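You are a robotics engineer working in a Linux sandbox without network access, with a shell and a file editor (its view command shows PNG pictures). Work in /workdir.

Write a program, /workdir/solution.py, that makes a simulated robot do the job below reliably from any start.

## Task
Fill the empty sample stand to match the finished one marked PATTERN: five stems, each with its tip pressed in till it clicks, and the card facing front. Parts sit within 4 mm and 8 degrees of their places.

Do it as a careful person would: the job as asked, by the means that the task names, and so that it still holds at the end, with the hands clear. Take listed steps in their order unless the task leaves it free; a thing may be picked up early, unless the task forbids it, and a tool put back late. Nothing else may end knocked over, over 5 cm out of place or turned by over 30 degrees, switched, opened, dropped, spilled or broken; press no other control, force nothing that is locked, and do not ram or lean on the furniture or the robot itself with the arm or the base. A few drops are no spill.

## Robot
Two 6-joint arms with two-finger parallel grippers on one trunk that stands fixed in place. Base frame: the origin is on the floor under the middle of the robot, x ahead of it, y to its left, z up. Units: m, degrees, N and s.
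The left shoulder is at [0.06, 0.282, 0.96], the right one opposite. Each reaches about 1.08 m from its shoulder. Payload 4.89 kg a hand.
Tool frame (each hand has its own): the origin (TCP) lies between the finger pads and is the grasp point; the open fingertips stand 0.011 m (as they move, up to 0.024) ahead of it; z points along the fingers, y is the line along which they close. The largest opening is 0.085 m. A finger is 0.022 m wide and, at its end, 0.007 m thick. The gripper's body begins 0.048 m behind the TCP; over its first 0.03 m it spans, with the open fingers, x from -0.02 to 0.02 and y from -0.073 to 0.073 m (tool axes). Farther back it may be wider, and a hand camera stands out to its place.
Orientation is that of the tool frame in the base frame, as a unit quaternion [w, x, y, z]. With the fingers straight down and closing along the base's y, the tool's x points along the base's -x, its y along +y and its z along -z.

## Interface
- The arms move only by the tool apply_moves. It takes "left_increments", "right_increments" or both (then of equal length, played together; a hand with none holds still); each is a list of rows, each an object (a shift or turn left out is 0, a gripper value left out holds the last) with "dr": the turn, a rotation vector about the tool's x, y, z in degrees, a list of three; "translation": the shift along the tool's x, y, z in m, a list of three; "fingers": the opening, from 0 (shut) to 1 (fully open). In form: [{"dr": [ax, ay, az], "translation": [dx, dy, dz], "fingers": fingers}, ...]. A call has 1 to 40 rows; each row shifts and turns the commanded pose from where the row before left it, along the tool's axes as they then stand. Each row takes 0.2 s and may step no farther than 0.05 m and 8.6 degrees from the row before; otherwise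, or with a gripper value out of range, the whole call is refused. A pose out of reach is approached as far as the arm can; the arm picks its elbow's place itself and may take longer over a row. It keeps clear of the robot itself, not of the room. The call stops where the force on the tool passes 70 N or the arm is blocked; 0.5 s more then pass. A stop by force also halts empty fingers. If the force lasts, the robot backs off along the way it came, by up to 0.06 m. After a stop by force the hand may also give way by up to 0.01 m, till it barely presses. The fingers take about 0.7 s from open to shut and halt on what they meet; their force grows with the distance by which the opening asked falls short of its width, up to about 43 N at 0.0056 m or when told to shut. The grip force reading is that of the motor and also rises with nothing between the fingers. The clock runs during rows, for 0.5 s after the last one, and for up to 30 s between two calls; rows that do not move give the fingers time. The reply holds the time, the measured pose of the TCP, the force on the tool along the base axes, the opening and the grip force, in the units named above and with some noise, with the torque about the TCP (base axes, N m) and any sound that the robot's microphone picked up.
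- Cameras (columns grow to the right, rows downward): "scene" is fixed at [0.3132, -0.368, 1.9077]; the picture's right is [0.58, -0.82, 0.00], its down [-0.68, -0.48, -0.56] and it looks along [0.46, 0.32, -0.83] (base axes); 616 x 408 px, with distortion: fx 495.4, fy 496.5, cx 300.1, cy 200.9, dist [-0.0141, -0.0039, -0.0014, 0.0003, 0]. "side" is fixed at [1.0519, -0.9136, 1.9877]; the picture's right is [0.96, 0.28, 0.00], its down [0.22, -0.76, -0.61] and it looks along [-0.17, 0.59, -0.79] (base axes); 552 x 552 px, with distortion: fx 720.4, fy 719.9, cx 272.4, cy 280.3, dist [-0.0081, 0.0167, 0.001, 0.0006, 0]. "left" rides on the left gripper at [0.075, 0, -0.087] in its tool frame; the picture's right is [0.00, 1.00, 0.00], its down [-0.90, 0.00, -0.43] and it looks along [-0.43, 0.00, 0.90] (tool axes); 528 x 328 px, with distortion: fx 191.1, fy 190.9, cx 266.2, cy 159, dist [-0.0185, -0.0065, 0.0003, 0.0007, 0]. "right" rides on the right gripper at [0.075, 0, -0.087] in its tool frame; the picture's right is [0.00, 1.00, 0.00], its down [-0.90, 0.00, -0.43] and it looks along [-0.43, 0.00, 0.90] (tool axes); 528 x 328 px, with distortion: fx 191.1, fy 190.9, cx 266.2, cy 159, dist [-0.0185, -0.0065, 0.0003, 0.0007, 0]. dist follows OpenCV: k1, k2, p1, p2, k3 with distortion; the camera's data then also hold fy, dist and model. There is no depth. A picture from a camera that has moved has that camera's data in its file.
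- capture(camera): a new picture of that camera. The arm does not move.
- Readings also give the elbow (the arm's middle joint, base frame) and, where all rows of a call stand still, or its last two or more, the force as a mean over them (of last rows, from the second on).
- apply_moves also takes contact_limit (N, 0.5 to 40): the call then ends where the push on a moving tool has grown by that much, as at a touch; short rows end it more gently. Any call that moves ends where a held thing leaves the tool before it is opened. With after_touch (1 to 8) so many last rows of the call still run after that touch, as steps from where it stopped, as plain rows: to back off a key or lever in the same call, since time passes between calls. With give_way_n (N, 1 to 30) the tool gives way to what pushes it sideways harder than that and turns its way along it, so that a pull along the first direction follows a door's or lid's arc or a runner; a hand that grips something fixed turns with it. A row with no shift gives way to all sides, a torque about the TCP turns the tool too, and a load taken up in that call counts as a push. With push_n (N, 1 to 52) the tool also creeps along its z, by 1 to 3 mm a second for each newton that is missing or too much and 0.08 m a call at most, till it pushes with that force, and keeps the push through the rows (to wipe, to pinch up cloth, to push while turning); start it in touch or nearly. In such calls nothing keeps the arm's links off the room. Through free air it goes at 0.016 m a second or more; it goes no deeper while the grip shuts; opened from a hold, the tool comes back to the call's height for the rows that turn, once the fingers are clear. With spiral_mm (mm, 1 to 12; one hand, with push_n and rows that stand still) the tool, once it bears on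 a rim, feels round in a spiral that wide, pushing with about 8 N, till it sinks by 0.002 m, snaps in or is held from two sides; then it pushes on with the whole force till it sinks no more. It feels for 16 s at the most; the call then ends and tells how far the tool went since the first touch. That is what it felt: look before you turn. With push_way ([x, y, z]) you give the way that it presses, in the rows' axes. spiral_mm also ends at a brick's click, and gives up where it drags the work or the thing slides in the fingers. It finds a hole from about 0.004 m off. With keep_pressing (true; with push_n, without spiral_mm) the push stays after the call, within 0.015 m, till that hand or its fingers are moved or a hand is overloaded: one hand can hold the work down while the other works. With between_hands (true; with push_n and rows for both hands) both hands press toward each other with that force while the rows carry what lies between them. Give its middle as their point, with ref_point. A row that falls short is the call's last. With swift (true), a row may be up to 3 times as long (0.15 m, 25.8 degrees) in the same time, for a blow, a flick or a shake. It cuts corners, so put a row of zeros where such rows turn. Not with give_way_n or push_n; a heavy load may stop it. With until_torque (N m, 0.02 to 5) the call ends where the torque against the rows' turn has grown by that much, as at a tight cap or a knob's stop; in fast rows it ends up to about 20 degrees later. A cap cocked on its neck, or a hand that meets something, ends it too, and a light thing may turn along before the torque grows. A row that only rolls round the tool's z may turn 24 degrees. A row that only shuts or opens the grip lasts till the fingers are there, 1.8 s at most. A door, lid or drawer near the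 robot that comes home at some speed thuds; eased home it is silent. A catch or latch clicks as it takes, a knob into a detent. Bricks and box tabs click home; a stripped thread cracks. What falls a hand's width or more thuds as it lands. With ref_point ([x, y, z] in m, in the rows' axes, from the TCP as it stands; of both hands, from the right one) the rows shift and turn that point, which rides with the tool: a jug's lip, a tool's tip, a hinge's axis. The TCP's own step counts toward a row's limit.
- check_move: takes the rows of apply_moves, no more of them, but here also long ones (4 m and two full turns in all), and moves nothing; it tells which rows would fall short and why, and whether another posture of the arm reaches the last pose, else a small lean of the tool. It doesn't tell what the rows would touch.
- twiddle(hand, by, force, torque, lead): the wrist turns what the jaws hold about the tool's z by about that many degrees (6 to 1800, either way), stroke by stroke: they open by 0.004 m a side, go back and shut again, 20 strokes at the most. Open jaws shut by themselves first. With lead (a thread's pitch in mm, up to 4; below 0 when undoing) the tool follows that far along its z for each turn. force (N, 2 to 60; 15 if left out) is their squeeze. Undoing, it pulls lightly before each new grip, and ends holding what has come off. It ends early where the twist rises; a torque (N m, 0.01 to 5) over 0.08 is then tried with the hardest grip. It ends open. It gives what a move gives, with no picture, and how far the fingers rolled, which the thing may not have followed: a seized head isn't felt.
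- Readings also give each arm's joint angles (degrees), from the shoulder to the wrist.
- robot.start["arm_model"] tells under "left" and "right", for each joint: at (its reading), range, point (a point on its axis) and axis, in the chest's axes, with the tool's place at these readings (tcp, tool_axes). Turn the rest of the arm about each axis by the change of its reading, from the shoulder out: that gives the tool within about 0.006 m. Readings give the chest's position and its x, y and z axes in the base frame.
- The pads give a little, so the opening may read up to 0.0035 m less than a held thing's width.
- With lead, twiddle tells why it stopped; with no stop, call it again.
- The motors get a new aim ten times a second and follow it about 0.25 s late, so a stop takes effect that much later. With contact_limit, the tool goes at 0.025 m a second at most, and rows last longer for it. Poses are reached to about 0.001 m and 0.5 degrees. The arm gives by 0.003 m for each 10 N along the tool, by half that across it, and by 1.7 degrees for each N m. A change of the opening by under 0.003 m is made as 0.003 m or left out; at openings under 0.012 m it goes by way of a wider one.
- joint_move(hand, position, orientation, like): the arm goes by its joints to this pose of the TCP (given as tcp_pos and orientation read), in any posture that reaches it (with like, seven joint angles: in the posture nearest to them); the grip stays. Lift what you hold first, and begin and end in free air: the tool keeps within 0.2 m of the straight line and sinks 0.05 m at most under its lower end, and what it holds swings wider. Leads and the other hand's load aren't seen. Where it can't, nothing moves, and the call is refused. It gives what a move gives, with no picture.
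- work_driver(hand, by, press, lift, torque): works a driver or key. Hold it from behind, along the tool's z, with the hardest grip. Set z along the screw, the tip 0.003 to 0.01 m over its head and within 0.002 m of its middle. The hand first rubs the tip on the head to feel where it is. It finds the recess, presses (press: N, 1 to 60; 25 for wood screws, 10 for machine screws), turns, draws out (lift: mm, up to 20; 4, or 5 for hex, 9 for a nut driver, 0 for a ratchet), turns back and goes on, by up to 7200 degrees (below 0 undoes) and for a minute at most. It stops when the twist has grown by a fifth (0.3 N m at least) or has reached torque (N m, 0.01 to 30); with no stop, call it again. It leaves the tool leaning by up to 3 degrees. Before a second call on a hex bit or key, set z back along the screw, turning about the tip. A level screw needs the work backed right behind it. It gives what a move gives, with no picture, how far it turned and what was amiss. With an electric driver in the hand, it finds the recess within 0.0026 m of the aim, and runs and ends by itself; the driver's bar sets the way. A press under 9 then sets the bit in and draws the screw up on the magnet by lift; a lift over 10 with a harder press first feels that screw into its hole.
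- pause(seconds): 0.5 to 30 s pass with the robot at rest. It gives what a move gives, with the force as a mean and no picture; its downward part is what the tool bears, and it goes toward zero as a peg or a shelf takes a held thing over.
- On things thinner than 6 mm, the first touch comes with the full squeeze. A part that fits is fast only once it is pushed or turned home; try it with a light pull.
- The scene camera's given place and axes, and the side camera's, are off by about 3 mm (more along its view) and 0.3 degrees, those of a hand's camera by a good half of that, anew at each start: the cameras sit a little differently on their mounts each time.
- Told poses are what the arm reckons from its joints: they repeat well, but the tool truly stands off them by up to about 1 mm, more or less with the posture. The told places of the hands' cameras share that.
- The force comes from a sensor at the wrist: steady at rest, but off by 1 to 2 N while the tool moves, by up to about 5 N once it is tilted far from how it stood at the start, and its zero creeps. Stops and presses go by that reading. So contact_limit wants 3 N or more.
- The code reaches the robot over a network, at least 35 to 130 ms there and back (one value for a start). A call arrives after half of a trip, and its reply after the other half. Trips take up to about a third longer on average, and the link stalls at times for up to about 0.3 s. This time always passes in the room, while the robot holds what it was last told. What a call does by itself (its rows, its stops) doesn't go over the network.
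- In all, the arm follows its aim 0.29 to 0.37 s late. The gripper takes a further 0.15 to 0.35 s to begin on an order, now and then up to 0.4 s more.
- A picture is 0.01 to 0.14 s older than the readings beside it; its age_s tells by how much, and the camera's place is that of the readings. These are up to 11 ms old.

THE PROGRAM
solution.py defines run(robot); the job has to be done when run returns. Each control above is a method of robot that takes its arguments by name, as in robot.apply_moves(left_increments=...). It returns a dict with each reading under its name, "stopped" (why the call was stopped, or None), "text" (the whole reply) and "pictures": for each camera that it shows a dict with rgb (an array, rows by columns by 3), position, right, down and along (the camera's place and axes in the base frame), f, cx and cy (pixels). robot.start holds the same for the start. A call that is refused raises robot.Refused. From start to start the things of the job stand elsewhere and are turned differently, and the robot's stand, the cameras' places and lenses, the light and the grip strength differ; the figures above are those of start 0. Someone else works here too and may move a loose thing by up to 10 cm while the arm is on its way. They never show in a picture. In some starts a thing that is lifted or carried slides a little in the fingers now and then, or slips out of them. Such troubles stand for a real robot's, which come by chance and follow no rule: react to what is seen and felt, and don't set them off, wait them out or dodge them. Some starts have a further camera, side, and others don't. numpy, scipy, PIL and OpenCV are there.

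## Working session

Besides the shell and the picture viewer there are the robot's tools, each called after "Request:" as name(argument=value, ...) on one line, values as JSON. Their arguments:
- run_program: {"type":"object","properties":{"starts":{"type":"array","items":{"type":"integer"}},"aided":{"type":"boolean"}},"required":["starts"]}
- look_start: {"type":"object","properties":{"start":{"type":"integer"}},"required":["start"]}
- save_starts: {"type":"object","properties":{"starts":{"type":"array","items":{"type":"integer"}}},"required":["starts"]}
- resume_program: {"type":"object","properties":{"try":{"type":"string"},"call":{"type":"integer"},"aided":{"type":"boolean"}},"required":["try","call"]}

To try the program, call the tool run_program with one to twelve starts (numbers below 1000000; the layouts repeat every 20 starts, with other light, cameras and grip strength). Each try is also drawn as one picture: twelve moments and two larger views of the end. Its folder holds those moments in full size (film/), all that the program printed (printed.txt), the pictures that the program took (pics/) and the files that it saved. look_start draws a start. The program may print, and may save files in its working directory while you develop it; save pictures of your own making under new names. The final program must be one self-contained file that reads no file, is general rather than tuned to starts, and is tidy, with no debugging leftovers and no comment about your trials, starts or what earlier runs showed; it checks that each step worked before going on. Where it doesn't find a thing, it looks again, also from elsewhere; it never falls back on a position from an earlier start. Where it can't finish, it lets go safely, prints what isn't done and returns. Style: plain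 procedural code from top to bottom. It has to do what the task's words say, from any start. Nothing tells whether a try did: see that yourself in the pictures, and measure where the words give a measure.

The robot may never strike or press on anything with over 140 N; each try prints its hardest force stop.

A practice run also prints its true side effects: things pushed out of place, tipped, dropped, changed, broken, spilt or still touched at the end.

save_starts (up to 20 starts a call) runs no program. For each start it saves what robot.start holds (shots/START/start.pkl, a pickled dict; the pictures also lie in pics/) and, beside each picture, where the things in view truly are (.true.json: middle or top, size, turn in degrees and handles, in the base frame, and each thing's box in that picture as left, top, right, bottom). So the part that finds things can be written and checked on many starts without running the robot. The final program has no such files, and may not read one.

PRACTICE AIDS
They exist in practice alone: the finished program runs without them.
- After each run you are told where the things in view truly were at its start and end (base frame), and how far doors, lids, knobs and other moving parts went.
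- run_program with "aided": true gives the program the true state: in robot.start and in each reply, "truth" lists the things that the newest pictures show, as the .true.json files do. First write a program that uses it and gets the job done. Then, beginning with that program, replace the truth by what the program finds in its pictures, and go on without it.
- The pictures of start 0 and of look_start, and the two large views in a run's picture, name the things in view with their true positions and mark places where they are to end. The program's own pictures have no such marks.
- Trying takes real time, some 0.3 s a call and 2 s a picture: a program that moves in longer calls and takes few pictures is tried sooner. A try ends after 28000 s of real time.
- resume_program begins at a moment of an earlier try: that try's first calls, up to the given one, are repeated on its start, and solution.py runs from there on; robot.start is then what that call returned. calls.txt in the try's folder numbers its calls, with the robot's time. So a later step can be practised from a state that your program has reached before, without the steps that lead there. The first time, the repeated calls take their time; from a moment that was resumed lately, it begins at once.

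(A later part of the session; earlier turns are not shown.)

```bash
cd /workdir; cat src/p3.py
```

```text
# ---------------------------------------------------------------- the things on the bench
# Colours are relative to the bench's top; sizes are in mm.

BLACK, YELLOW, MAROON = (0.22, 0.22, 0.22), (1.0, 0.82, 0.25), (0.6, 0.28, 0.38)
CREAM, GREY, WHITE = (1.09, 1.08, 0.98), (0.72, 0.74, 0.76), (0.85, 0.83, 0.77)
PINK, BLUE, GOLD, GREEN = (0.8, 0.47, 0.53), (0.22, 0.37, 0.58), (0.68, 0.52, 0.2), (0.26, 0.48, 0.3)
RED, BROWN, BRASS = (0.62, 0.16, 0.15), (0.4, 0.26, 0.18), (0.53, 0.43, 0.19)
STEEL, FLOCK, SOOT = (0.5, 0.51, 0.51), (0.72, 0.72, 0.69), (0.11, 0.11, 0.11)


def rod(grip, lie, *pieces):
    """A round part made of pieces (colour, (height, radius), ...), measured from its foot.

    grip is the height at which it is held, lie the angle of its axis when it lies on its side."""
    rings = np.array([(h / 1000, np.interp(h, *np.transpose(profile)) / 1000, *colour)
                      for colour, *profile in pieces
                      for h in np.arange(profile[0][0] + 0.75, profile[-1][0], 1.5)])
    heights, radii = rings[:, 0], rings[:, 1]
    return SimpleNamespace(bodies=[lathe(*profile) for _, *profile in pieces], heights=heights, radii=radii,
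                           colours=rings[:, 2:], length=pieces[-1][-1][0] / 1000, grip=grip / 1000, lie=lie,
                           rest=max(radii * np.sin(np.radians(lie)) - heights * np.cos(np.radians(lie))))


SHANK = (WHITE, (0, 1.0), (0.8, 1.5), (6, 1.5))
STEMS = {name + " stem": rod(44, 92, (colour, (0, 9), (19, 9)), (colour, (19, 3.2), (54, 3.2)))
         for name, colour in dict(pink=PINK, white=WHITE, blue=BLUE, gold=GOLD, green=GREEN).items()}
TIPS = {
    "lip brush": rod(16, 87, SHANK, (BRASS, (6, 3.5), (19, 3.7)),
                     (BROWN, (19, 3.7), (23, 4.5), (27, 4.2), (31, 2.8), (36, 0.4))),
    "mascara brush": rod(18, 94, SHANK, (SOOT, (6, 3), (11, 3)), (SOOT, (11, 4.5), (36, 3))),
    "silicone tip": rod(14, 104, SHANK, (RED, (6, 3), (9, 5.2), (12, 6), (17, 5.7), (24, 3.4), (31, 0.5))),
    "flocked tip": rod(20, 91, SHANK, (FLOCK, (6, 3), (18, 4.8), (22, 4.8), (27, 3.8), (31, 2), (32, 0.8))),
    "steel ball tip": rod(20, 77, SHANK, (STEEL, (6, 3), (14, 3)),
                          (STEEL, *[(20 - 6 * np.cos(a), 6 * np.sin(a)) for a in np.linspace(0.1, 3.1, 12)])),
}
RODS = {**STEMS, **TIPS}

SOCKETS = block([-14], np.arange(2, -3, -1) * 42, [8])
STEM_HOLES = block([0], np.arange(2, -3, -1) * 46, [7])
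TIP_HOLES = block([-35], np.arange(2, -3, -1) * 42, [8])
TIP_SEAT = 0.048 * UP
STAND_SLOT, BOARD_SLOT = np.array([0.022, 0, 0.019]), np.array([0.04, 0, 0.014])

CARD = block((-1, -0.9), (-95, 95), (0, 88))
LEANING_CARD = np.vstack([CARD, block((-5, 6), (-96, 96), [89])])
SHAPES = {"card": [CARD], **{name: part.bodies for name, part in RODS.items()}}
LABEL = block((-72, -36), (-60, 60), [0])
MAT = (0.93, 0.93, 0.93)
STAND_BOXES = [((-35, 35), (-110, 110), 19.5), ((14, 30), (-101.5, 101.5), 31)]
BOXES = {"pattern": STAND_BOXES, "stand": STAND_BOXES, "stem board": [((-25, 25), (-115, 115), 12)],
         "tip board": [((-55, 55), (-110, 110), 14), ((32, 48), (-101.5, 101.5), 30)]}


def rim(x, y, z):
    """Points round the front and the ends of a rectangle."""
    return np.vstack([block([-x], span(y, 4), [z]), block(span(x, 4), (-y, y), [z])])


# Each look is a list of (colours, tint tolerance, weight, points of one height).
VIVID = [PINK, BLUE, GOLD, GREEN]
CARD_BAND = [MAROON, (0.58, 0.44, 0.49), (0.78, 0.6, 0.66)]
CARD_FACE = [(0.7, 0.62, 0.65), (1.0, 0.91, 0.93)]
LOOKS = {
    "pattern": [([BLACK], 0.12, 1, block(span(28, 4), span(104, 4), [19])),
                ([YELLOW], 0.12, 2, block(span(8, 4) - 53, span(32, 4), [0])),
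                ([BLACK], 0.12, -1, rim(45, 122, 10))],
    "stand": [([BLACK], 0.12, 1, block(span(32, 4), span(108, 4), [12])),
              ([BLACK], 0.12, -1, rim(46, 122, 0))],
    "tip board": [(CARD_BAND, 0.02, 1, block(span(4, 4) + 40, span(92, 4), [93])),
                  (CARD_BAND, 0.02, -1, block(span(4, 4) + 40, (-114, -110, -106, 106, 110, 114), [93])),
                  (CARD_FACE, 0.012, 1, block([40], span(92, 4), [45])),
                  (CARD_FACE, 0.012, -1, block(span(8, 4) + 16, span(92, 4), [14])),
                  ([GREY], 0.02, 0.5, block(span(40, 4) - 10, span(104, 4), [14])),
                  ([GREY], 0.02, -0.5, rim(68, 126, 0))],
    "stem board": [([CREAM], 0.015, 1, block((-21, -17, 17, 21), span(112, 4), [12])),
                   ([CREAM], 0.015, -1, rim(36, 126, 6)),
                   (VIVID, 0.05, 1, block(span(4, 4), np.add.outer(span(92, 46), span(4, 4)).ravel(), [22])),
                   (VIVID, 0.05, -1, block((-18, 0, 18), span(92, 46)[1:] - 23, [22]))],
}


# ---------------------------------------------------------------- finding the stands and boards

def best_spot(pics, look, taken, near, reach):
    """The spot whose colours best match a look, near a point and off the spots already taken."""
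    xs, ys = near[0] + span(min(reach, 0.3) + 0.15, 0.004), near[1] + span(reach + 0.15, 0.004)
    maps = []
    for colours, tint, _, points in look:
        cells = grid(xs, ys, [BENCH + points[0, 2]]).reshape(len(xs), len(ys), 3)
        total, seen = 0.0, 1e-3
        for pic in pics:
            pixels = project(pic, cells)
            weight = (sample(pic.mask, pixels) > 0.99) * nearness(pic, cells)
            image = sample(blur(pic.image, 0.7), pixels)
            total = total + weight * np.max([likeness(image, c, tint=tint) for c in colours], 0)
            seen = seen + weight
        maps.append(np.float32(total / seen))
    centres = grid(xs, ys, [0])
    free = (abs(centres[:, :2] - near[:2]) < [min(reach, 0.3), reach]).all(1)
    for spot in taken:
        free &= distance(centres, [prism(spot, (-55, 55), (-150, 150), 0)]) > 0
    best = (-np.inf, None)
    for yaw in span(45, 3):
        score = 0
        for (_, _, weight, points), likely in zip(look, maps):
            kernel = np.zeros((81, 81), np.float32)
            cells = np.round(points @ turn(UP, yaw).T / 0.004).astype(int) + 40
            np.add.at(kernel, (cells[:, 0], cells[:, 1]), weight / len(points))
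            score = score + cv2.filter2D(likely, -1, kernel, borderType=cv2.BORDER_CONSTANT).ravel() * free
        best = max(best, (score.max(), (*centres[score.argmax(), :2], yaw)))
    return np.array(best[1]), best[0]


def card_pose(name, spot):
    """The pose of a card that stands in the slot of that stand or board."""
    pose = on_bench(spot)
    return carry(pose, BOARD_SLOT if name == "tip board" else STAND_SLOT), pose[1]


def bodies_of(cell, name, spot):
    """The boxes that a stand or board is made of, and its card if it has one."""
    cards = [carry(card_pose(name, spot), CARD)] if name in ("pattern", cell.card_in) else []
    return [carry(on_bench(spot), block(x, y, (0, top))) for x, y, top in BOXES[name]] + cards


def fit_spot(cell, pics, name, guess, reach=0.008):
    """Fit a stand or board to the edges near a guess.  Returns its spot and the fit's support."""
    shifts = grid(span(reach, 0.001), span(reach, 0.001), [0])
    yaws = span(4, 1)
    scores = [edge_scores(pics, bodies_of(cell, name, guess + [0, 0, yaw]), shifts) for yaw in yaws]
    i, j = np.unravel_index(np.argmax(scores), np.shape(scores))
    return fit(pics, lambda spot, _: bodies_of(cell, name, spot), guess + shifts[j] + [0, 0, yaws[i]],
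               (0.002, 0.002, 1.5), reaches=(2, 1.5, 1.5))


# ---------------------------------------------------------------- finding stems and tips

def rod_bodies(name, foot, axis):
    return [carry((foot, turn(swing(UP, axis))), body) for body in RODS[name].bodies]


def place(foot, axis=UP, score=1.0, nest=None):
    """Where a stem or tip is; nest is the number of the hole in which it stands, if any."""
    return SimpleNamespace(foot=foot, axis=axis, score=score, nest=nest)


def middle_of(name, found):
    return found.foot + found.axis * RODS[name].length / 2


def lean_of(found):
    return np.degrees(np.arccos(np.clip(found.axis[2], -1, 1)))


def direction(headings, leans):
    headings, leans = np.radians(np.broadcast_arrays(headings, leans))
    return np.stack([np.cos(headings) * np.sin(leans), np.sin(headings) * np.sin(leans), np.cos(leans)], -1)


def match(pics, name, feet, axes, above=0.0):
    """How well a stem or tip shows at each of the places: its own colours, standing out all round.

    Only what is more than "above" from its foot counts."""
    part, axes = RODS[name], np.broadcast_to(axes, feet.shape)[:, None]
    heights, radii = np.r_[part.heights, -0.003, part.length + 0.003], np.r_[part.radii, 0.003, 0.003]
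    centres = feet[:, None] + heights[:, None] * axes
    total, weights = np.zeros((2, len(feet), len(part.radii)))
    for pic in pics:
        if not sample(pic.mask, project(pic, centres[::5, ::4])).any():
            continue
        sideways = np.cross(axes, centres - pic.eye)
        far, wide = np.linalg.norm(centres - pic.eye, axis=-1), np.linalg.norm(sideways, axis=-1) + 1e-9
        middle = project(pic, centres)
        across = project(pic, centres + sideways * (radii / wide)[..., None]) - middle
        beyond = across * (1 + 1.8 / (np.linalg.norm(across, axis=-1, keepdims=True) + 1e-9))
        inside = sample(pic.image, np.array([middle + 0.45 * across, middle - 0.45 * across]))
        outside = sample(pic.image, np.array([middle + beyond, middle - beyond]))
        ridge = np.sqrt(np.maximum(((outside - inside).prod(0)).sum(-1), 0))[:, :-2]
        body, ends = inside.mean(0)[:, :-2], inside.mean(0)[:, -2:]
        lit = 1 + 0.35 * np.maximum(np.cross(axes, sideways)[:, :-2, 2:] / wide[:, :-2, None], 0)
        shown = likeness(body, lit * part.colours, tint=0.07) * np.tanh(ridge / 0.15)
        apart = np.linalg.norm(ends - np.average(body, 1, part.radii)[:, None], axis=-1).mean(1)
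        shown *= 0.5 + 0.5 * np.minimum(apart / (ridge.mean(1) + 0.02), 1)[:, None]
        seen = sample(pic.mask, np.array([middle + beyond, middle, middle - beyond])).min(0) > 0.99
        weight = (seen * (wide / far) ** 2 * (0.25 / far) ** 3)[:, :-2]
        total, weights = total + shown * weight, weights + weight
    shares = np.sqrt(part.radii) * (part.heights > above)
    covered = np.minimum(weights / 0.15, 1) * shares
    return (covered * total / (weights + 1e-9)).sum(1) / np.maximum(covered.sum(1), 0.75 * shares.sum())


def cover_scores(view, name, pose, shifts):
    """For each shift of a stem or tip, the square mm of change that it covers, less those of no change."""
    part, axis = RODS[name], pose[1][:, 2]
    across = np.multiply.outer(np.outer((-0.6, 0, 0.6), part.radii), unit(np.cross(axis, pose[0] - view.eye)))
    pixels = project(view, pose[0] + part.heights[:, None] * axis + across + shifts[:, None, None])
    changed = np.tanh((np.linalg.norm(sample(view.image, pixels), axis=-1) / 0.1) ** 2)
    return (sample(view.mask, pixels) * (2 * changed - 1) * np.minimum(part.radii, 0.003) * 1000).sum((1, 2))


def standing_score(pics, name, foot, above=0.0):
    steps = span(0.003, 0.0015)
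    return match(pics, name, foot + grid(steps, steps, [0]), UP, above).max()


def assign(pics, names, feet):
    """Give each of the parts its own one of the places where they may stand: {name: (index, score)}."""
    table = np.array([[standing_score(pics, name, foot) for foot in feet] for name in names])
    return {list(names)[i]: (j, table[i, j]) for i, j in zip(*linear_sum_assignment(-table))}


def holes(cell, name, points):
    return carry(on_bench(cell.spots[name]), points)


def nests(cell, name):
    """Where such a part can stand: in the five holes of its board, then at the five places of the stand."""
    board = holes(cell, "stem board", STEM_HOLES) if name in STEMS else holes(cell, "tip board", TIP_HOLES)
    return np.vstack([board, holes(cell, "stand", SOCKETS) + TIP_SEAT * (name in TIPS)])


def in_nest(cell, pics, name, nest):
    foot = nests(cell, name)[nest]
    return place(foot, UP, standing_score(pics, name, foot, 0.022 * (name in STEMS and nest > 4)), nest)


def ground(cell, points):
    """Height of the bench, board or stand under each point."""
    levels = np.full(len(points), BENCH)
    for name, spot in cell.spots.items():
        inside = distance(points * [1, 1, 0], [prism(spot, *BOXES[name][0])]) < 0
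        levels[inside] = BENCH + BOXES[name][0][2] / 1000
    return levels


def level_under(cell, point):
    return ground(cell, point[None])[0]


def ground_grid(cell, xs, ys):
    points = grid(xs, ys, [0])
    return points + np.outer(ground(cell, points), UP)


def lying(name, points, headings):
    """Feet and axes of a part that lies flat with its middle over these points of the ground."""
    part, axes = RODS[name], direction(headings, RODS[name].lie)
    return points + part.rest * UP - axes * [1, 1, 0] * part.length / 2, axes


def probe(image, spots):
    """Look up pixels that are given as complex numbers."""
    return sample(image, np.ascontiguousarray(spots, np.complex64).view(np.float32).reshape(*spots.shape, 2))


def edge_across(view, spots, normals):
    """How clearly an edge with these normals shows at the spots, and whether the spots are in sight."""
    grain, doubled = probe(view.grain, spots), normals * normals
    return grain[..., 0] * doubled.real + grain[..., 1] * doubled.imag, grain[..., 2]


def glance(views, name, feet, axes):
    """A quick score for many places of a part: edges along its sides and at its ends, its colours between.

    The steel ball shows best by its glint, the mascara brush on a black stand by its white shank."""
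    part, total, weights = RODS[name], 0.0, 0.0
    rings = np.linspace(1, len(part.heights) - 2, 9).round().astype(int)
    colours, which = np.unique(part.colours[rings], axis=0, return_inverse=True)
    heights = np.float32(np.r_[part.heights[rings], 0, part.length, part.grip, 0.0035])
    radii, end_radii = np.float32(part.radii[rings]), np.float32([-part.radii[0], part.radii[-1]])
    for view in views:
        foot, axis = np.float32([feet - view.eye, np.broadcast_to(axes, feet.shape)] @ view.axes.T)
        x, y, depth = (foot[:, k, None] + heights * axis[:, k, None] for k in range(3))
        scale = view.raw["f"] / depth
        centres = (x + 1j * y) * scale + (99.5 + 99.5j)
        way = centres[:, 8:9] - centres[:, :1] + 1e-6
        way /= abs(way)
        (left, seen_left), (right, seen_right) = (
            edge_across(view, centres[:, :9] + side * way * radii * scale[:, :9], 1j * way) for side in (1j, -1j))
        ends = np.prod(edge_across(view, centres[:, 9:11] + way * abs(axis[:, 2:]) * scale[:, 9:11] * end_radii, way), 0)
        alike = np.float32(np.dstack([likeness(view.image, 1.2 * colour, 0.45, 0.08) for colour in colours]))
        colour = probe(alike, centres[:, :9]).reshape(len(feet), 9, -1)[:, np.arange(9), which.ravel()]
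        seen, sides = seen_left * seen_right, (left + right + 2 * np.minimum(left, right)) / 4
        score = (seen * (sides + 0.3) * colour).mean(1) + 0.15 * ends.sum(1) * colour.mean(1)
        if name == "steel ball tip":
            score += 0.9 * probe(view.glints, centres[:, 11]) * seen[:, 6]
        if name == "mascara brush":
            score += 0.6 * probe(view.dots, centres[:, 12]) * colour.mean(1)
        total, weights = total + score, weights + seen.mean(1)
    return total / np.maximum(weights, 0.7 * len(views))


def best_few(views, name, feet, axes, count, careful=False):
    scores = glance(views, name, feet, axes) + (match(views, name, feet, axes) if careful else 0)
    order = np.argsort(-scores)[:count]
    return feet[order], np.broadcast_to(axes, feet.shape)[order]


def both_ways(views, name, feet, axes):
    """The best of these places, and the best of those that point the other way."""
    feet, axes = best_few(views, name, *best_few(views, name, feet, axes, 300), 300, True)
    ahead = axes @ axes[0] > 0
    back = (feet + RODS[name].length * axes, -axes) if ahead.all() else (feet[~ahead], axes[~ahead])
    return [(some[:20], ways[:20]) for some, ways in ((feet[ahead], axes[ahead]), back)]


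def lying_places(cell, views, name, point):
    """Many likely places for a part that lies flat near a point, the best in the first view first."""
    steps, headings = span(0.012 + 0.4 * RODS[name].length, 0.002), np.arange(0, 360, 6)
    points = ground_grid(cell, point[0] + steps, point[1] + steps)
    feet, axes = lying(name, np.repeat(points, len(headings), 0), np.tile(headings, len(points)))
    return best_few(views[:1], name, feet, axes, 3000)


def leaning_places(views, name, feet, axes):
    """Two places for a leaning part that looks in the first view as it would in the given places.

    A sweep along the line of sight is followed by a random search that closes in."""
    half, random, places = RODS[name].length / 2, np.random.default_rng(0), []
    nearer, leans = grid(np.arange(-0.012, 0.03, 0.003), span(55, 11) + 90).T
    middles = (feet + half * axes)[:, None] + nearer[:, None] * unit(views[0].eye - feet[0])
    axes = direction(bearing(axes.T)[:, None], leans)
    for feet, axes in both_ways(views, name, (middles - half * axes).reshape(-1, 3), axes.reshape(-1, 3)):
        for spread in (1, 0.7, 0.5, 0.35):
            parents = np.arange(400) % len(feet)
            noise = spread * random.normal(size=(2, 400, 3)) * (np.arange(400) >= len(feet))[:, None]
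            middles, axes = (feet + half * axes)[parents] + 0.002 * noise[0], axes[parents] + 0.12 * noise[1]
            axes /= np.linalg.norm(axes, axis=1, keepdims=True)
            feet, axes = best_few(views, name, middles - half * axes, axes, 20)
        places.append(place(feet[0], axes[0]))
    return places


def hunt(cell, views, name, point):
    """Rough places for a part near a point: those where it is at rest on the ground, and those where it leans."""
    feet, axes = lying_places(cell, views, name, point)
    resting = [place(some[0], ways[0]) for some, ways in both_ways(views, name, feet, axes)]
    steps = span(0.025, 0.001)
    resting.append(place(best_few(views, name, ground_grid(cell, point[0] + steps, point[1] + steps), UP, 1)[0][0]))
    resting += [place(foot) for foot in nests(cell, name) if np.hypot(*(foot - point)[:2]) < 0.02]
    return resting, leaning_places(views, name, feet[:300:2], axes[:300:2])


def settle(views, name, found, free=False):
    """Fit a part closely to the edges of the close-ups; unless it is free, its height and lean are kept."""
    def placed(numbers):
        axis = direction(*numbers[3:])
        return numbers[:3] - axis * RODS[name].length / 2, axis

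    middle, facing = middle_of(name, found), bearing(found.axis)
    along, across, turns = (0.007, 0.001, span(4, 4)) if len(views) > 1 else (0.009, 0.006, span(12, 4))
    if lean_of(found) == 0:
        along, across, turns = 0.003, 0.003, [0]
    shifts = grid(span(along, 0.001), span(across, 0.001), [0])
    shifts = shifts @ [found.axis if free else heading(facing), heading(facing + 90), UP]
    trials = [np.r_[middle, facing + angle, lean_of(found)] for angle in turns]
    scores = [agreement(views, rod_bodies(name, foot, axis), shifts) + match(views, name, foot + shifts, axis) / 2
              for foot, axis in map(placed, trials)]
    i, j = np.unravel_index(np.argmax(scores), np.shape(scores))
    numbers, _ = fit(views, lambda n, _: rod_bodies(name, *placed(n)), trials[i] + np.r_[shifts[j], 0, 0],
                     (0.001, 0.001, 0.002 if free else 1e-6, 3, 5 if free else 0.01), (2, 1.5, 1.5), 0.05)
    foot, axis = placed(numbers)
    looks = glance(views, name, foot[None], axis) + match(views, name, foot[None], axis)
    return place(foot, axis, (agreement(views, rod_bodies(name, foot, axis), np.zeros((1, 3))) + looks / 2)[0])


def at_rest(cell, name, found):
    """The place, set exactly upright, into a hole or flat on the ground if it is nearly so."""
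    middle = middle_of(name, found)
    if lean_of(found) < 8:
        foot = middle - UP * RODS[name].length / 2
        gaps = np.linalg.norm((nests(cell, name) - foot) * [1, 1, 0.4], axis=1)
        if gaps.min() < 0.006:
            return place(nests(cell, name)[gaps.argmin()], UP, found.score, gaps.argmin())
        return place(foot, UP, found.score)
    flat = place(*lying(name, np.r_[middle[:2], level_under(cell, middle)], bearing(found.axis)), found.score)
    nearly = abs(lean_of(found) - RODS[name].lie) < 12 and abs(middle_of(name, flat) - middle)[2] < 0.003
    return flat if nearly else found


def identify(cell, views, name, point):
    """The best fit of a part near a point.

    It counts against a fit if it leans on nothing, runs on like an edge, or lies among the fixtures."""
    resting, leaning = hunt(cell, views, name, point)
    fits = [settle(views, name, found) for found in resting]
    for found in (settle(views, name, found, True) for found in leaning):
        spine = np.linspace(found.foot, found.foot + RODS[name].length * found.axis, 8)
        found.score -= 0.12 if distance(spine, standing_things(cell)).min() < 0.012 else 0.35
        fits.append(found)
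    for found in fits:
        slid = found.foot + np.outer((-0.8, 0.8), RODS[name].length * found.axis)
        found.score -= max(glance(views, name, slid, found.axis).max() - 0.18, 0)
        found.score -= np.clip(15 * (middle_of(name, found)[0] - cell.area[1] + 0.005), 0, 0.55)
    return at_rest(cell, name, max(fits, key=lambda found: found.score))


def screened(pics, bodies, margin=2):
    """The pictures with whatever these bodies cover left out."""
    return [SimpleNamespace(**{**vars(pic), "mask": pic.mask * open_view(pic, bodies, margin)}) for pic in pics]


def known_parts(cell):
    """Bodies that cover the parts already found, those of the pattern, and the cards."""
    feet = holes(cell, "pattern", SOCKETS)
    shown = [(name, feet[index] + TIP_SEAT * (name in TIPS), UP) for name, index in cell.sockets.items()]
    shown += [(name, found.foot, found.axis) for name, found in cell.parts.items()]
    cards = [carry(card_pose(name, cell.spots[name]), LEANING_CARD) for name in ("pattern", cell.card_in) if name]
    return [body for part in shown for body in rod_bodies(*part)] + cards


def bare_bench(cell, pic, area):
    """Mask of the pixels that show an area of the bench itself."""
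    covers = [body for name, spot in cell.spots.items() for body in bodies_of(cell, name, spot)]
    covers += known_parts(cell) + [holes(cell, "pattern", LABEL)]
    tiles = [grid(area[:2], (y, y + 0.051), [BENCH]) for y in np.arange(*area[2:], 0.05)]
    return pic.mask * open_view(pic, covers) * cv2.erode(1 - open_view(pic, tiles, 0), np.ones((3, 3)))


def measure_area(cell, pics):
    """Find the strip of bare bench between the front edge and the fixtures at the back."""
    front, back, right, left = cell.area
    wider = front - 0.06, back + 0.06, right, left
    xs, ys = np.arange(*wider[:2], 0.002), np.arange(right + 0.15, left - 0.1, 0.004)
    cells = grid(xs, ys, [BENCH]).reshape(len(xs), len(ys), 3)
    total, weights = 0.0, 1e-3
    for pic in pics:
        pixels = project(pic, cells)
        weight = (sample(bare_bench(cell, pic, wider), pixels) > 0.99) * nearness(pic, cells)
        total = total + weight * likeness(sample(pic.image, pixels), MAT, 0.2, 0.05)
        weights = weights + weight
    bare = xs[total.sum(1) / weights.sum(1) > 0.65]
    cell.area = (bare[0] - 0.035, bare[-1], right, left) if len(bare) > 100 else (front - 0.035, back, right, left)


def scenery(cell, pic):
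    """The picture as a record of what belongs to the room: all but the bare bench of the work area."""
    return SimpleNamespace(**{**vars(pic), "mask": 1 - bare_bench(cell, pic, cell.area)})


def specks(cell, pics, records, count):
    """The points of the ground where something small stands out most that is not in the records.

    Each record is an earlier picture from the place of the one that it goes with."""
    front, back, right, left = cell.area
    xs, ys = np.arange(front, back + 0.06, 0.0015), np.arange(right - 0.08, left + 0.08, 0.0015)
    points = ground_grid(cell, xs, ys).reshape(len(xs), len(ys), 3)
    cells, near, total, weights = points + 0.005 * UP, np.ones((3, 3)), 0.0, 0.3
    for pic, record in zip(pics, records):
        pixels, old_pixels = project(pic, cells), project(record, cells)
        plain = cv2.medianBlur(np.uint8(np.clip(pic.image * 160, 0, 255)), 21) / np.float32(160)
        now, then = sample(blur(pic.image, 0.8), pixels), sample(blur(record.image, 0.8), old_pixels)
        then *= np.median((pic.image + 0.05) / (record.image + 0.05), axis=(0, 1))
        change = np.linalg.norm(now - np.clip(now, cv2.erode(then, near), cv2.dilate(then, near)), axis=-1)
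        odd = np.minimum(np.linalg.norm(now - sample(plain, pixels), axis=-1),
                         change + (sample(record.mask, old_pixels) < 0.5) * (xs < back + 0.005)[:, None])
        weight = (sample(pic.mask, pixels) > 0.99) * nearness(pic, cells)
        total, weights = total + weight * np.sqrt(odd), weights + weight
    strength = blur(np.float32(total / weights), 2.5)
    peaks = np.flatnonzero(strength == cv2.dilate(strength, np.ones((17, 17))))
    peaks = peaks[np.argsort(-strength.ravel()[peaks])[:count]]
    return list(zip(strength.ravel()[peaks], points.reshape(-1, 3)[peaks]))


def suspects(cell, pics, records, names):
    """Points where these parts may be, each with a score, the likeliest first."""
    pics, scored = screened(pics, known_parts(cell)), []
    for strength, point in specks(cell, pics, records, 14):
        near = sorted(pics, key=lambda pic: -nearness(pic, point) * sample(pic.mask, project(pic, point)))
        views = [close_up(pic, point) for pic in near[:3]]
        places = {name: best_few(views, name, *lying_places(cell, views, name, point), 100) for name in names}
        looks = max((glance(views, name, *places[name]) + match(views, name, *places[name])).max() for name in names)
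        scored.append((strength + looks / 2, point))
    for name, nest in itertools.product(names, range(10)):
        found = in_nest(cell, pics, name, nest)
        scored.append((2 * found.score, found.foot + 0.011 * UP))
    return sorted(scored, key=lambda entry: -entry[0])


def card_shows(pics, pose, shifts=np.zeros((1, 3))):
    """For each shift of the card from this pose, how well the dark band along the top of its front shows."""
    points = carry(pose, block([-1], span(88, 8), (71, 75, 79, 83, 86))) + shifts[:, None]
    total, weights = 0.0, 1e-3
    for pic in pics:
        pixels, square = project(pic, points), (points - pic.eye) @ pose[1][:, 0]
        weight = (sample(pic.mask, pixels) > 0.99) * nearness(pic, points) * np.maximum(square, 0) ** 2
        total, weights = total + weight * likeness(sample(pic.image, pixels), MAROON, tint=0.03), weights + weight
    return (total / weights).mean(1)
```

```bash
cd /workdir; cat src/p4.py
```

```text
# ---------------------------------------------------------------- planning

HOVER_OPENING = 0.05
WATCH_OPENING = 0.02
RAISED = 0.045


def bounding(spot, body):
    """The prism round a body, square to a spot."""
    points = local(on_bench(spot), body) * 1000
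    low, high = points.min(0), points.max(0)
    return prism(spot, (low[0], high[0]), (low[1], high[1]), high[2])


def standing_things(cell, skip=()):
    """Prisms round the stands, the boards, the cards and the parts."""
    prisms = [prism(cell.spots["pattern"], (-23, -5), (-93, 93), 98)]
    for name, spot in cell.spots.items():
        count = 3 if name == "pattern" or "card" not in skip else 2
        prisms += [bounding(spot, body) for body in bodies_of(cell, name, spot)[:count]]
    for name, found in cell.parts.items():
        if name not in skip:
            prisms += [bounding((*found.foot[:2], bearing(found.axis)), body)
                       for body in rod_bodies(name, found.foot, found.axis)]
    return prisms


def obstacles(cell, skip=(), level=BENCH):
    """Whatever stands higher than a level, with fences for the fixtures round the work area.

    The rear fence makes room for a skipped part that lies beyond it."""
    front, back, right, left = cell.area
    back = max([back] + [middle_of(name, cell.parts[name])[0] + 0.025 for name in skip if name in cell.parts])
    fences = [prism((back, 0, 0), (0, 500), (-900, 900), 50), prism((back, 0, 0), (35, 500), (-900, 900), 110),
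              prism((front, left, 0), (0, 500), (60, 500), 50), prism((front, right, 0), (0, 500), (-500, -60), 50)]
    return [box for box in fences + standing_things(cell, skip) if box[-1] > level + 0.002]


def hands_for(point):
    return sorted(SIDE, key=lambda hand: -SIDE[hand] * (point[1] - 0.03))


def arm_points(hand, pose, width):
    """Points on the gripper and round the wrist."""
    ball = 0.06 * grid(*[(-1, 0, 1)] * 3) / np.sqrt(2)
    return np.vstack([carry(pose, hand_points(width)), *(centre + ball for centre in posture(hand, pose)[1])])


def viewpoint(cell, hand, target, options, skip=(), other_arm=None):
    """The hand's pose for the first of the options that gives a free view of a target.

    An option is the line of sight and the way of the fingers, each (azimuth, tilt), and the distance.
    While parts are lost, the hand keeps above anything that they may be."""
    prisms, screens = obstacles(cell, skip), standing_things(cell, skip)
    prisms.append(prism((0, 0, 0), (0, 2000), (-2000, 2000), 0 if other_arm else 62))
    if not other_arm:
        prisms.append(prism(cell.spots["stand"], (-23, -5), (-93, 93), 92))
    for line, fingers, reach in options:
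        sight, axes, away = tool(*line)[:, 2], tool(*fingers), np.arange(0.008, reach, 0.004)
        pose = target - reach * sight - axes @ cell.mounts[hand][0], axes
        if not posture(hand, pose):
            continue
        if (distance(target - np.outer(away, sight), screens) < np.minimum(away / 5, 0.006)).any():
            continue
        if clearance(hand, pose, hand_points(WATCH_OPENING), prisms) < 0.015:
            continue
        if other_arm and other_arm.query(arm_points(hand, pose, WATCH_OPENING), 1, 0, 2, 0.03)[0].min() < 0.02:
            continue
        return pose
    return None


def close_views(lines, reaches=(0.17, 0.2, 0.24)):
    """Options for viewpoint along these lines of sight, such that the fingers don't hide the target."""
    ways = [(azimuth, tilt) for azimuth in (0, 45, -45, 90, -90) for tilt in (0, 20, -20, 35, -35, 50)]
    for reach, line, fingers in itertools.product(reaches, lines, ways):
        x, y, z = tool(*line)[:, 2] @ tool(*fingers)
        if -0.45 * z < x < 0.1 * z and abs(y) < 0.7 * z:
            yield line, fingers, reach


def lies(found):
    return found.axis[2] < 0.8


def floor_for(cell, name, height):
    """How far down the fingers may go at a height along a part: to the ground, or a little under one that leans."""
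    found = cell.parts[name]
    centre = found.foot + height * found.axis
    return max(level_under(cell, centre), centre[2] - 0.009 if lies(found) else BENCH)


def gripping(pose, grip, width, endwise=False):
    """A way to take a thing: the hand's pose, the thing's pose in the shut hand, and the opening before."""
    return SimpleNamespace(pose=pose, grip=grip, width=width, endwise=endwise, hand=None, handy=True)


def standing_grips(cell, name, hand):
    """Slanting grips, as deep as the room over the ground allows."""
    found, part = cell.parts[name], RODS[name]
    centre, lean = found.foot + part.grip * found.axis, turn(swing(UP, found.axis))
    room = centre[2] - floor_for(cell, name, part.grip) - 0.0015
    for tilt in (40, 45, 34, 50, 25) if name in TIPS else (38, 45, 30, 52, 20, 10):
        sin, cos = np.sin(np.radians(tilt)), np.cos(np.radians(tilt))
        deep = np.clip((room - 0.011 * sin) / cos, 0.004, 0.007)
        between_pads = [max(0.011 - (room - deep * cos) / sin, -0.002), 0, 0.024 - deep]
        for azimuth in -SIDE[hand] * np.array([0, 15, -15, 30, -30, 45, -45, 60, -60, 80, -80]):
            axes = lean @ tool(azimuth, tilt)
            pose = centre - axes @ between_pads, axes
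            yield gripping(pose, compose(inverse(pose), (found.foot, lean @ turn(UP, azimuth))), 0.024)


def lying_grip(cell, name, height, tilt, skew, flip=1, slide=0.0, least=0.0):
    """A grip at a height along a part, with the corners of the pads right under it.

    A part that is taken a little askew turns square as the fingers shut; one taken by its ends does not."""
    found, part = cell.parts[name], RODS[name]
    azimuth, endwise = bearing(found.axis) + 90 - 90 * flip, abs(skew) > 50
    axes = tool(azimuth + skew, flip * tilt)
    x, y, _ = (np.outer(part.heights - height, found.axis * [1, 1, 0]) @ tool(azimuth + skew, 0)).T
    thick = 2 * (abs(y) + part.radii * np.cos(np.radians(skew)))[abs(x) < 0.016].max()
    corner = [0.011 * np.sign(flip * tilt) + slide, 0, finger_end(thick if endwise else 0)]
    floor = np.r_[(found.foot + height * found.axis)[:2], floor_for(cell, name, height) + 0.001]
    shut = axes if endwise else tool(azimuth, flip * tilt)
    attitude = turn(UP, azimuth) @ turn([0, 1, 0], flip * lean_of(found))
    grip = compose(inverse((floor - shut @ corner, shut)), (found.foot, attitude))
    return gripping((floor - axes @ corner, axes), grip, round(max(thick + 0.008, least), 3), endwise)


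def card_grips(cell, hand):
    card = card_pose(cell.card_in, cell.spots[cell.card_in])
    for tilt, along in ((0, 0), (15, 0), (25, 0.02), (35, 0.02), (35, 0.05), (45, 0.05), (50, 0.075), (60, 0.08)):
        for flip in (1, -1):
            axes = tool(cell.spots[cell.card_in][2] - flip * SIDE[hand] * 90, flip * tilt)
            pose = carry(card, [0, SIDE[hand] * along, 0.078]) - axes @ [0, 0, 0.012], axes
            yield gripping(pose, compose(inverse(pose), card), 0.02)


def goal_of(cell, name, turned=0):
    """The pose in which a thing is to end; stems and tips may be turned about their axes."""
    if name == "card":
        return card_pose(cell.card_to, cell.spots[cell.card_to])
    socket = holes(cell, "stand", SOCKETS[cell.sockets[name]])
    return socket + TIP_SEAT * (name in TIPS), turn(UP, cell.spots["stand"][2] + turned)


def at_goal(cell, name):
    return name in cell.parts and cell.parts[name].nest == 5 + cell.sockets[name]


def stem_for(cell, tip):
    return next(name for name in STEMS if cell.sockets[name] == cell.sockets[tip])


def riders(cell, name):
    """The tip that is pressed into this stem, if there is one."""
    return [tip for tip in cell.pressed if stem_for(cell, tip) == name]


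def partners(cell, name):
    return [name, stem_for(cell, name)] if name in TIPS else [name, *riders(cell, name)]


def imagined(cell, gone=(), **parts):
    """The cell as it would be with some parts gone and others in new places."""
    kept = {name: found for name, found in cell.parts.items() if name not in gone}
    return SimpleNamespace(**{**vars(cell), "parts": {**kept, **parts}})


def depth_of(name):
    """How far a thing goes in."""
    return 0.006 if name in TIPS else 0.012


def plan_put(cell, name, hand, grip):
    """How the thing is turned to suit the hand, and the pose from which the other hand watches."""
    yaw, side = cell.spots["stand"][2], SIDE[hand]
    skip = partners(cell, name)
    prisms = obstacles(cell, skip)
    for turned in (0,) if name == "card" else (45, 35, 55, 25, 15, 0, -15):
        goal = goal_of(cell, name, -side * turned)
        pose = compose(goal, inverse(grip))
        column = [shifted(pose, rise * UP) for rise in np.linspace(0, depth_of(name) + RAISED, 3)]
        if not all(posture(hand, stage) for stage in column):
            continue
        if clearance(hand, pose, hand_points(0.022), prisms) < (0.002 if name == "card" else 0.004):
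            continue
        other_arm = cKDTree(np.vstack([arm_points(hand, stage, 0.022) for stage in column]))
        if name == "card":
            options = [((yaw + side * off, 50), (yaw + side * (off - 20), 45), reach)
                       for reach in (0.2, 0.23, 0.26, 0.3) for off in (10, 25, 40)]
        else:
            slopes = (70, 62) if name in TIPS else (55, 62)
            options = [((yaw + side * (apart - turned), slope), (yaw + side * (apart - turned - aside), slope - slant), reach)
                       for reach in (0.13, 0.15, 0.18, 0.22) for slope in slopes for apart in (100, 85, 70)
                       for aside, slant in ((25, 5), (38, 5), (30, 15)) if apart - turned <= 70]
        target = goal[0] + (0.04 if name == "card" else depth_of(name)) * UP
        view = viewpoint(cell, OTHER[hand], target, options, skip, other_arm)
        if view:
            return -side * turned, view
    return None


def plan_pick(cell, name):
    """A hand and a grip with which the thing can go straight to its place."""
    found = cell.parts.get(name)
    prisms = obstacles(cell, [name, *riders(cell, name)], floor_for(cell, name, RODS[name].grip) if found else BENCH)
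    for hand in hands_for(found.foot if found else cell.spots[cell.card_in]):
        if name == "card":
            grips = card_grips(cell, hand)
        elif lies(found):
            grips = (lying_grip(cell, name, RODS[name].grip, angle - lean_of(found), skew, least=0.022)
                     for skew in (0, 6, -6, 12, -12) for angle in (44, 40, 48, 36, 52))
        else:
            grips = standing_grips(cell, name, hand)
        hopeless = []
        for plan in grips:
            if any(np.allclose(plan.grip[1], axes) for axes in hopeless):
                continue
            if clearance(hand, plan.pose, hand_points(plan.width), prisms) < 0.004:
                continue
            if plan_put(cell, name, hand, plan.grip):
                plan.hand = hand
                return plan
            hopeless.append(plan.grip[1])
    return None


def plan_rescue(cell, name):
    """The handiest grip with which an awkwardly placed part can be moved elsewhere.

    Tight grips are risked only once the card is out of the way; after each miss the choice varies."""
    part = RODS[name]
    around = functools.cache(lambda height: obstacles(cell, [name, *riders(cell, name)], floor_for(cell, name, height)))
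    heights = [(part.grip, 0), (part.grip - 0.007, 0.3), (part.grip + 0.006, 0.4)] + [(0.01, 0.2)] * (name in STEMS)
    options = [(cost + abs(tilt) / 50 + abs(skew) / 40, height, tilt, skew, 0) for height, cost in heights
               for tilt in span(45, 15) for skew in span(45, 15)]
    options += [(1.5 + abs(tilt) / 60 + 40 * abs(slide), part.length / 2, tilt, 90, slide)
                for tilt in span(30, 15) for slide in span(0.007, 0.0035)]
    best, merit, random = None, -np.inf, np.random.default_rng(len(cell.misses))
    for hand, flip, (cost, height, tilt, skew, slide) in itertools.product(SIDE, (1, -1), options):
        cost += 0.2 * hands_for(cell.parts[name].foot).index(hand) + random.uniform(0, 0.2 * len(cell.misses))
        if 2 - cost > merit:
            plan = lying_grip(cell, name, height, tilt, skew, flip, slide)
            room = clearance(hand, plan.pose, hand_points(plan.width), around(height))
            if room > (-0.002 if cell.card_in == "stand" else 0.002) and 400 * min(room, 0.005) - cost > merit:
                best, merit = plan, 400 * min(room, 0.005) - cost
                best.hand, best.handy = hand, room > 0.002 and not plan.endwise
    return best


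def in_the_way(cell, name):
    """The fewest stems that have to leave the stand before a part among them can be taken."""
    middle = middle_of(name, cell.parts[name])
    near = sorted((stem for stem in STEMS if at_goal(cell, stem)),
                  key=lambda stem: np.linalg.norm(cell.parts[stem].foot - middle))
    plans = [plan_rescue(imagined(cell, [part for stem in near[:count] for part in partners(cell, stem)]), name)
             for count in range(4)]
    costs = [count + 2.5 * (not plan.handy) if plan else np.inf for count, plan in enumerate(plans)]
    return near[:np.argmin(costs)]


def plan_lay(cell, upright):
    """The hand's pose that puts the held part on a free patch of the bench, and that patch.

    Unless it is to stand upright it is laid as flat as may be, and if possible so that it can go
    straight to its place from there."""
    name, hand, grip = cell.held.name, cell.held.hand, cell.held.grip
    prisms, (front, back, right, left), stand = obstacles(cell), cell.area, cell.spots["stand"]
    prisms += [prism(patch * [1, 1, 0], (-10, 10), (-10, 10), 90) for patch in cell.patches[-3:]]
    points = grid(np.arange(front + 0.09, back - 0.08, 0.02), np.arange(right + 0.1, left - 0.1, 0.02), [BENCH])
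    room = np.minimum(distance(points, prisms), 0.06) - 0.03 * abs(points[:, 1] - stand[1] + 0.12)
    room -= upright * 0.3 * np.maximum(0.2 - abs(points[:, 1] - stand[1]), 0)
    thing = carry(grip, np.vstack(SHAPES[name]))
    shape = np.vstack([hand_points(0.012), thing])
    choice = None
    for share in (1, 0.7, 0.4, 0)[:1 if upright else 4]:
        for point, azimuth in itertools.product(points[np.argsort(-room)[:24]], (45, -45, 80, -80, 135, -135, 0)):
            axis = tool(azimuth, 0) @ grip[1][:, 2]
            wanted = UP if upright else direction(bearing(axis), RODS[name].lie)
            axes = turn(swing(axis, wanted), share) @ tool(azimuth, 0)
            middle = axes @ (thing.min(0) + thing.max(0)) / 2
            pose = point - np.r_[middle[:2], (shape @ axes[2]).min()], axes
            if min(clearance(hand, pose, hand_points(0.05), prisms), distance(carry(pose, thing), prisms).min()) > 0.008:
                laid = place(point) if upright else place(*lying(name, point, bearing(axis)))
                if share < 1 or name == "card" or plan_pick(imagined(cell, **{name: laid}), name):
                    return pose, point
                choice = choice or (pose, point)
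        if choice:
            return choice
    raise Setback(f"there is no room to put the {name} down")
```

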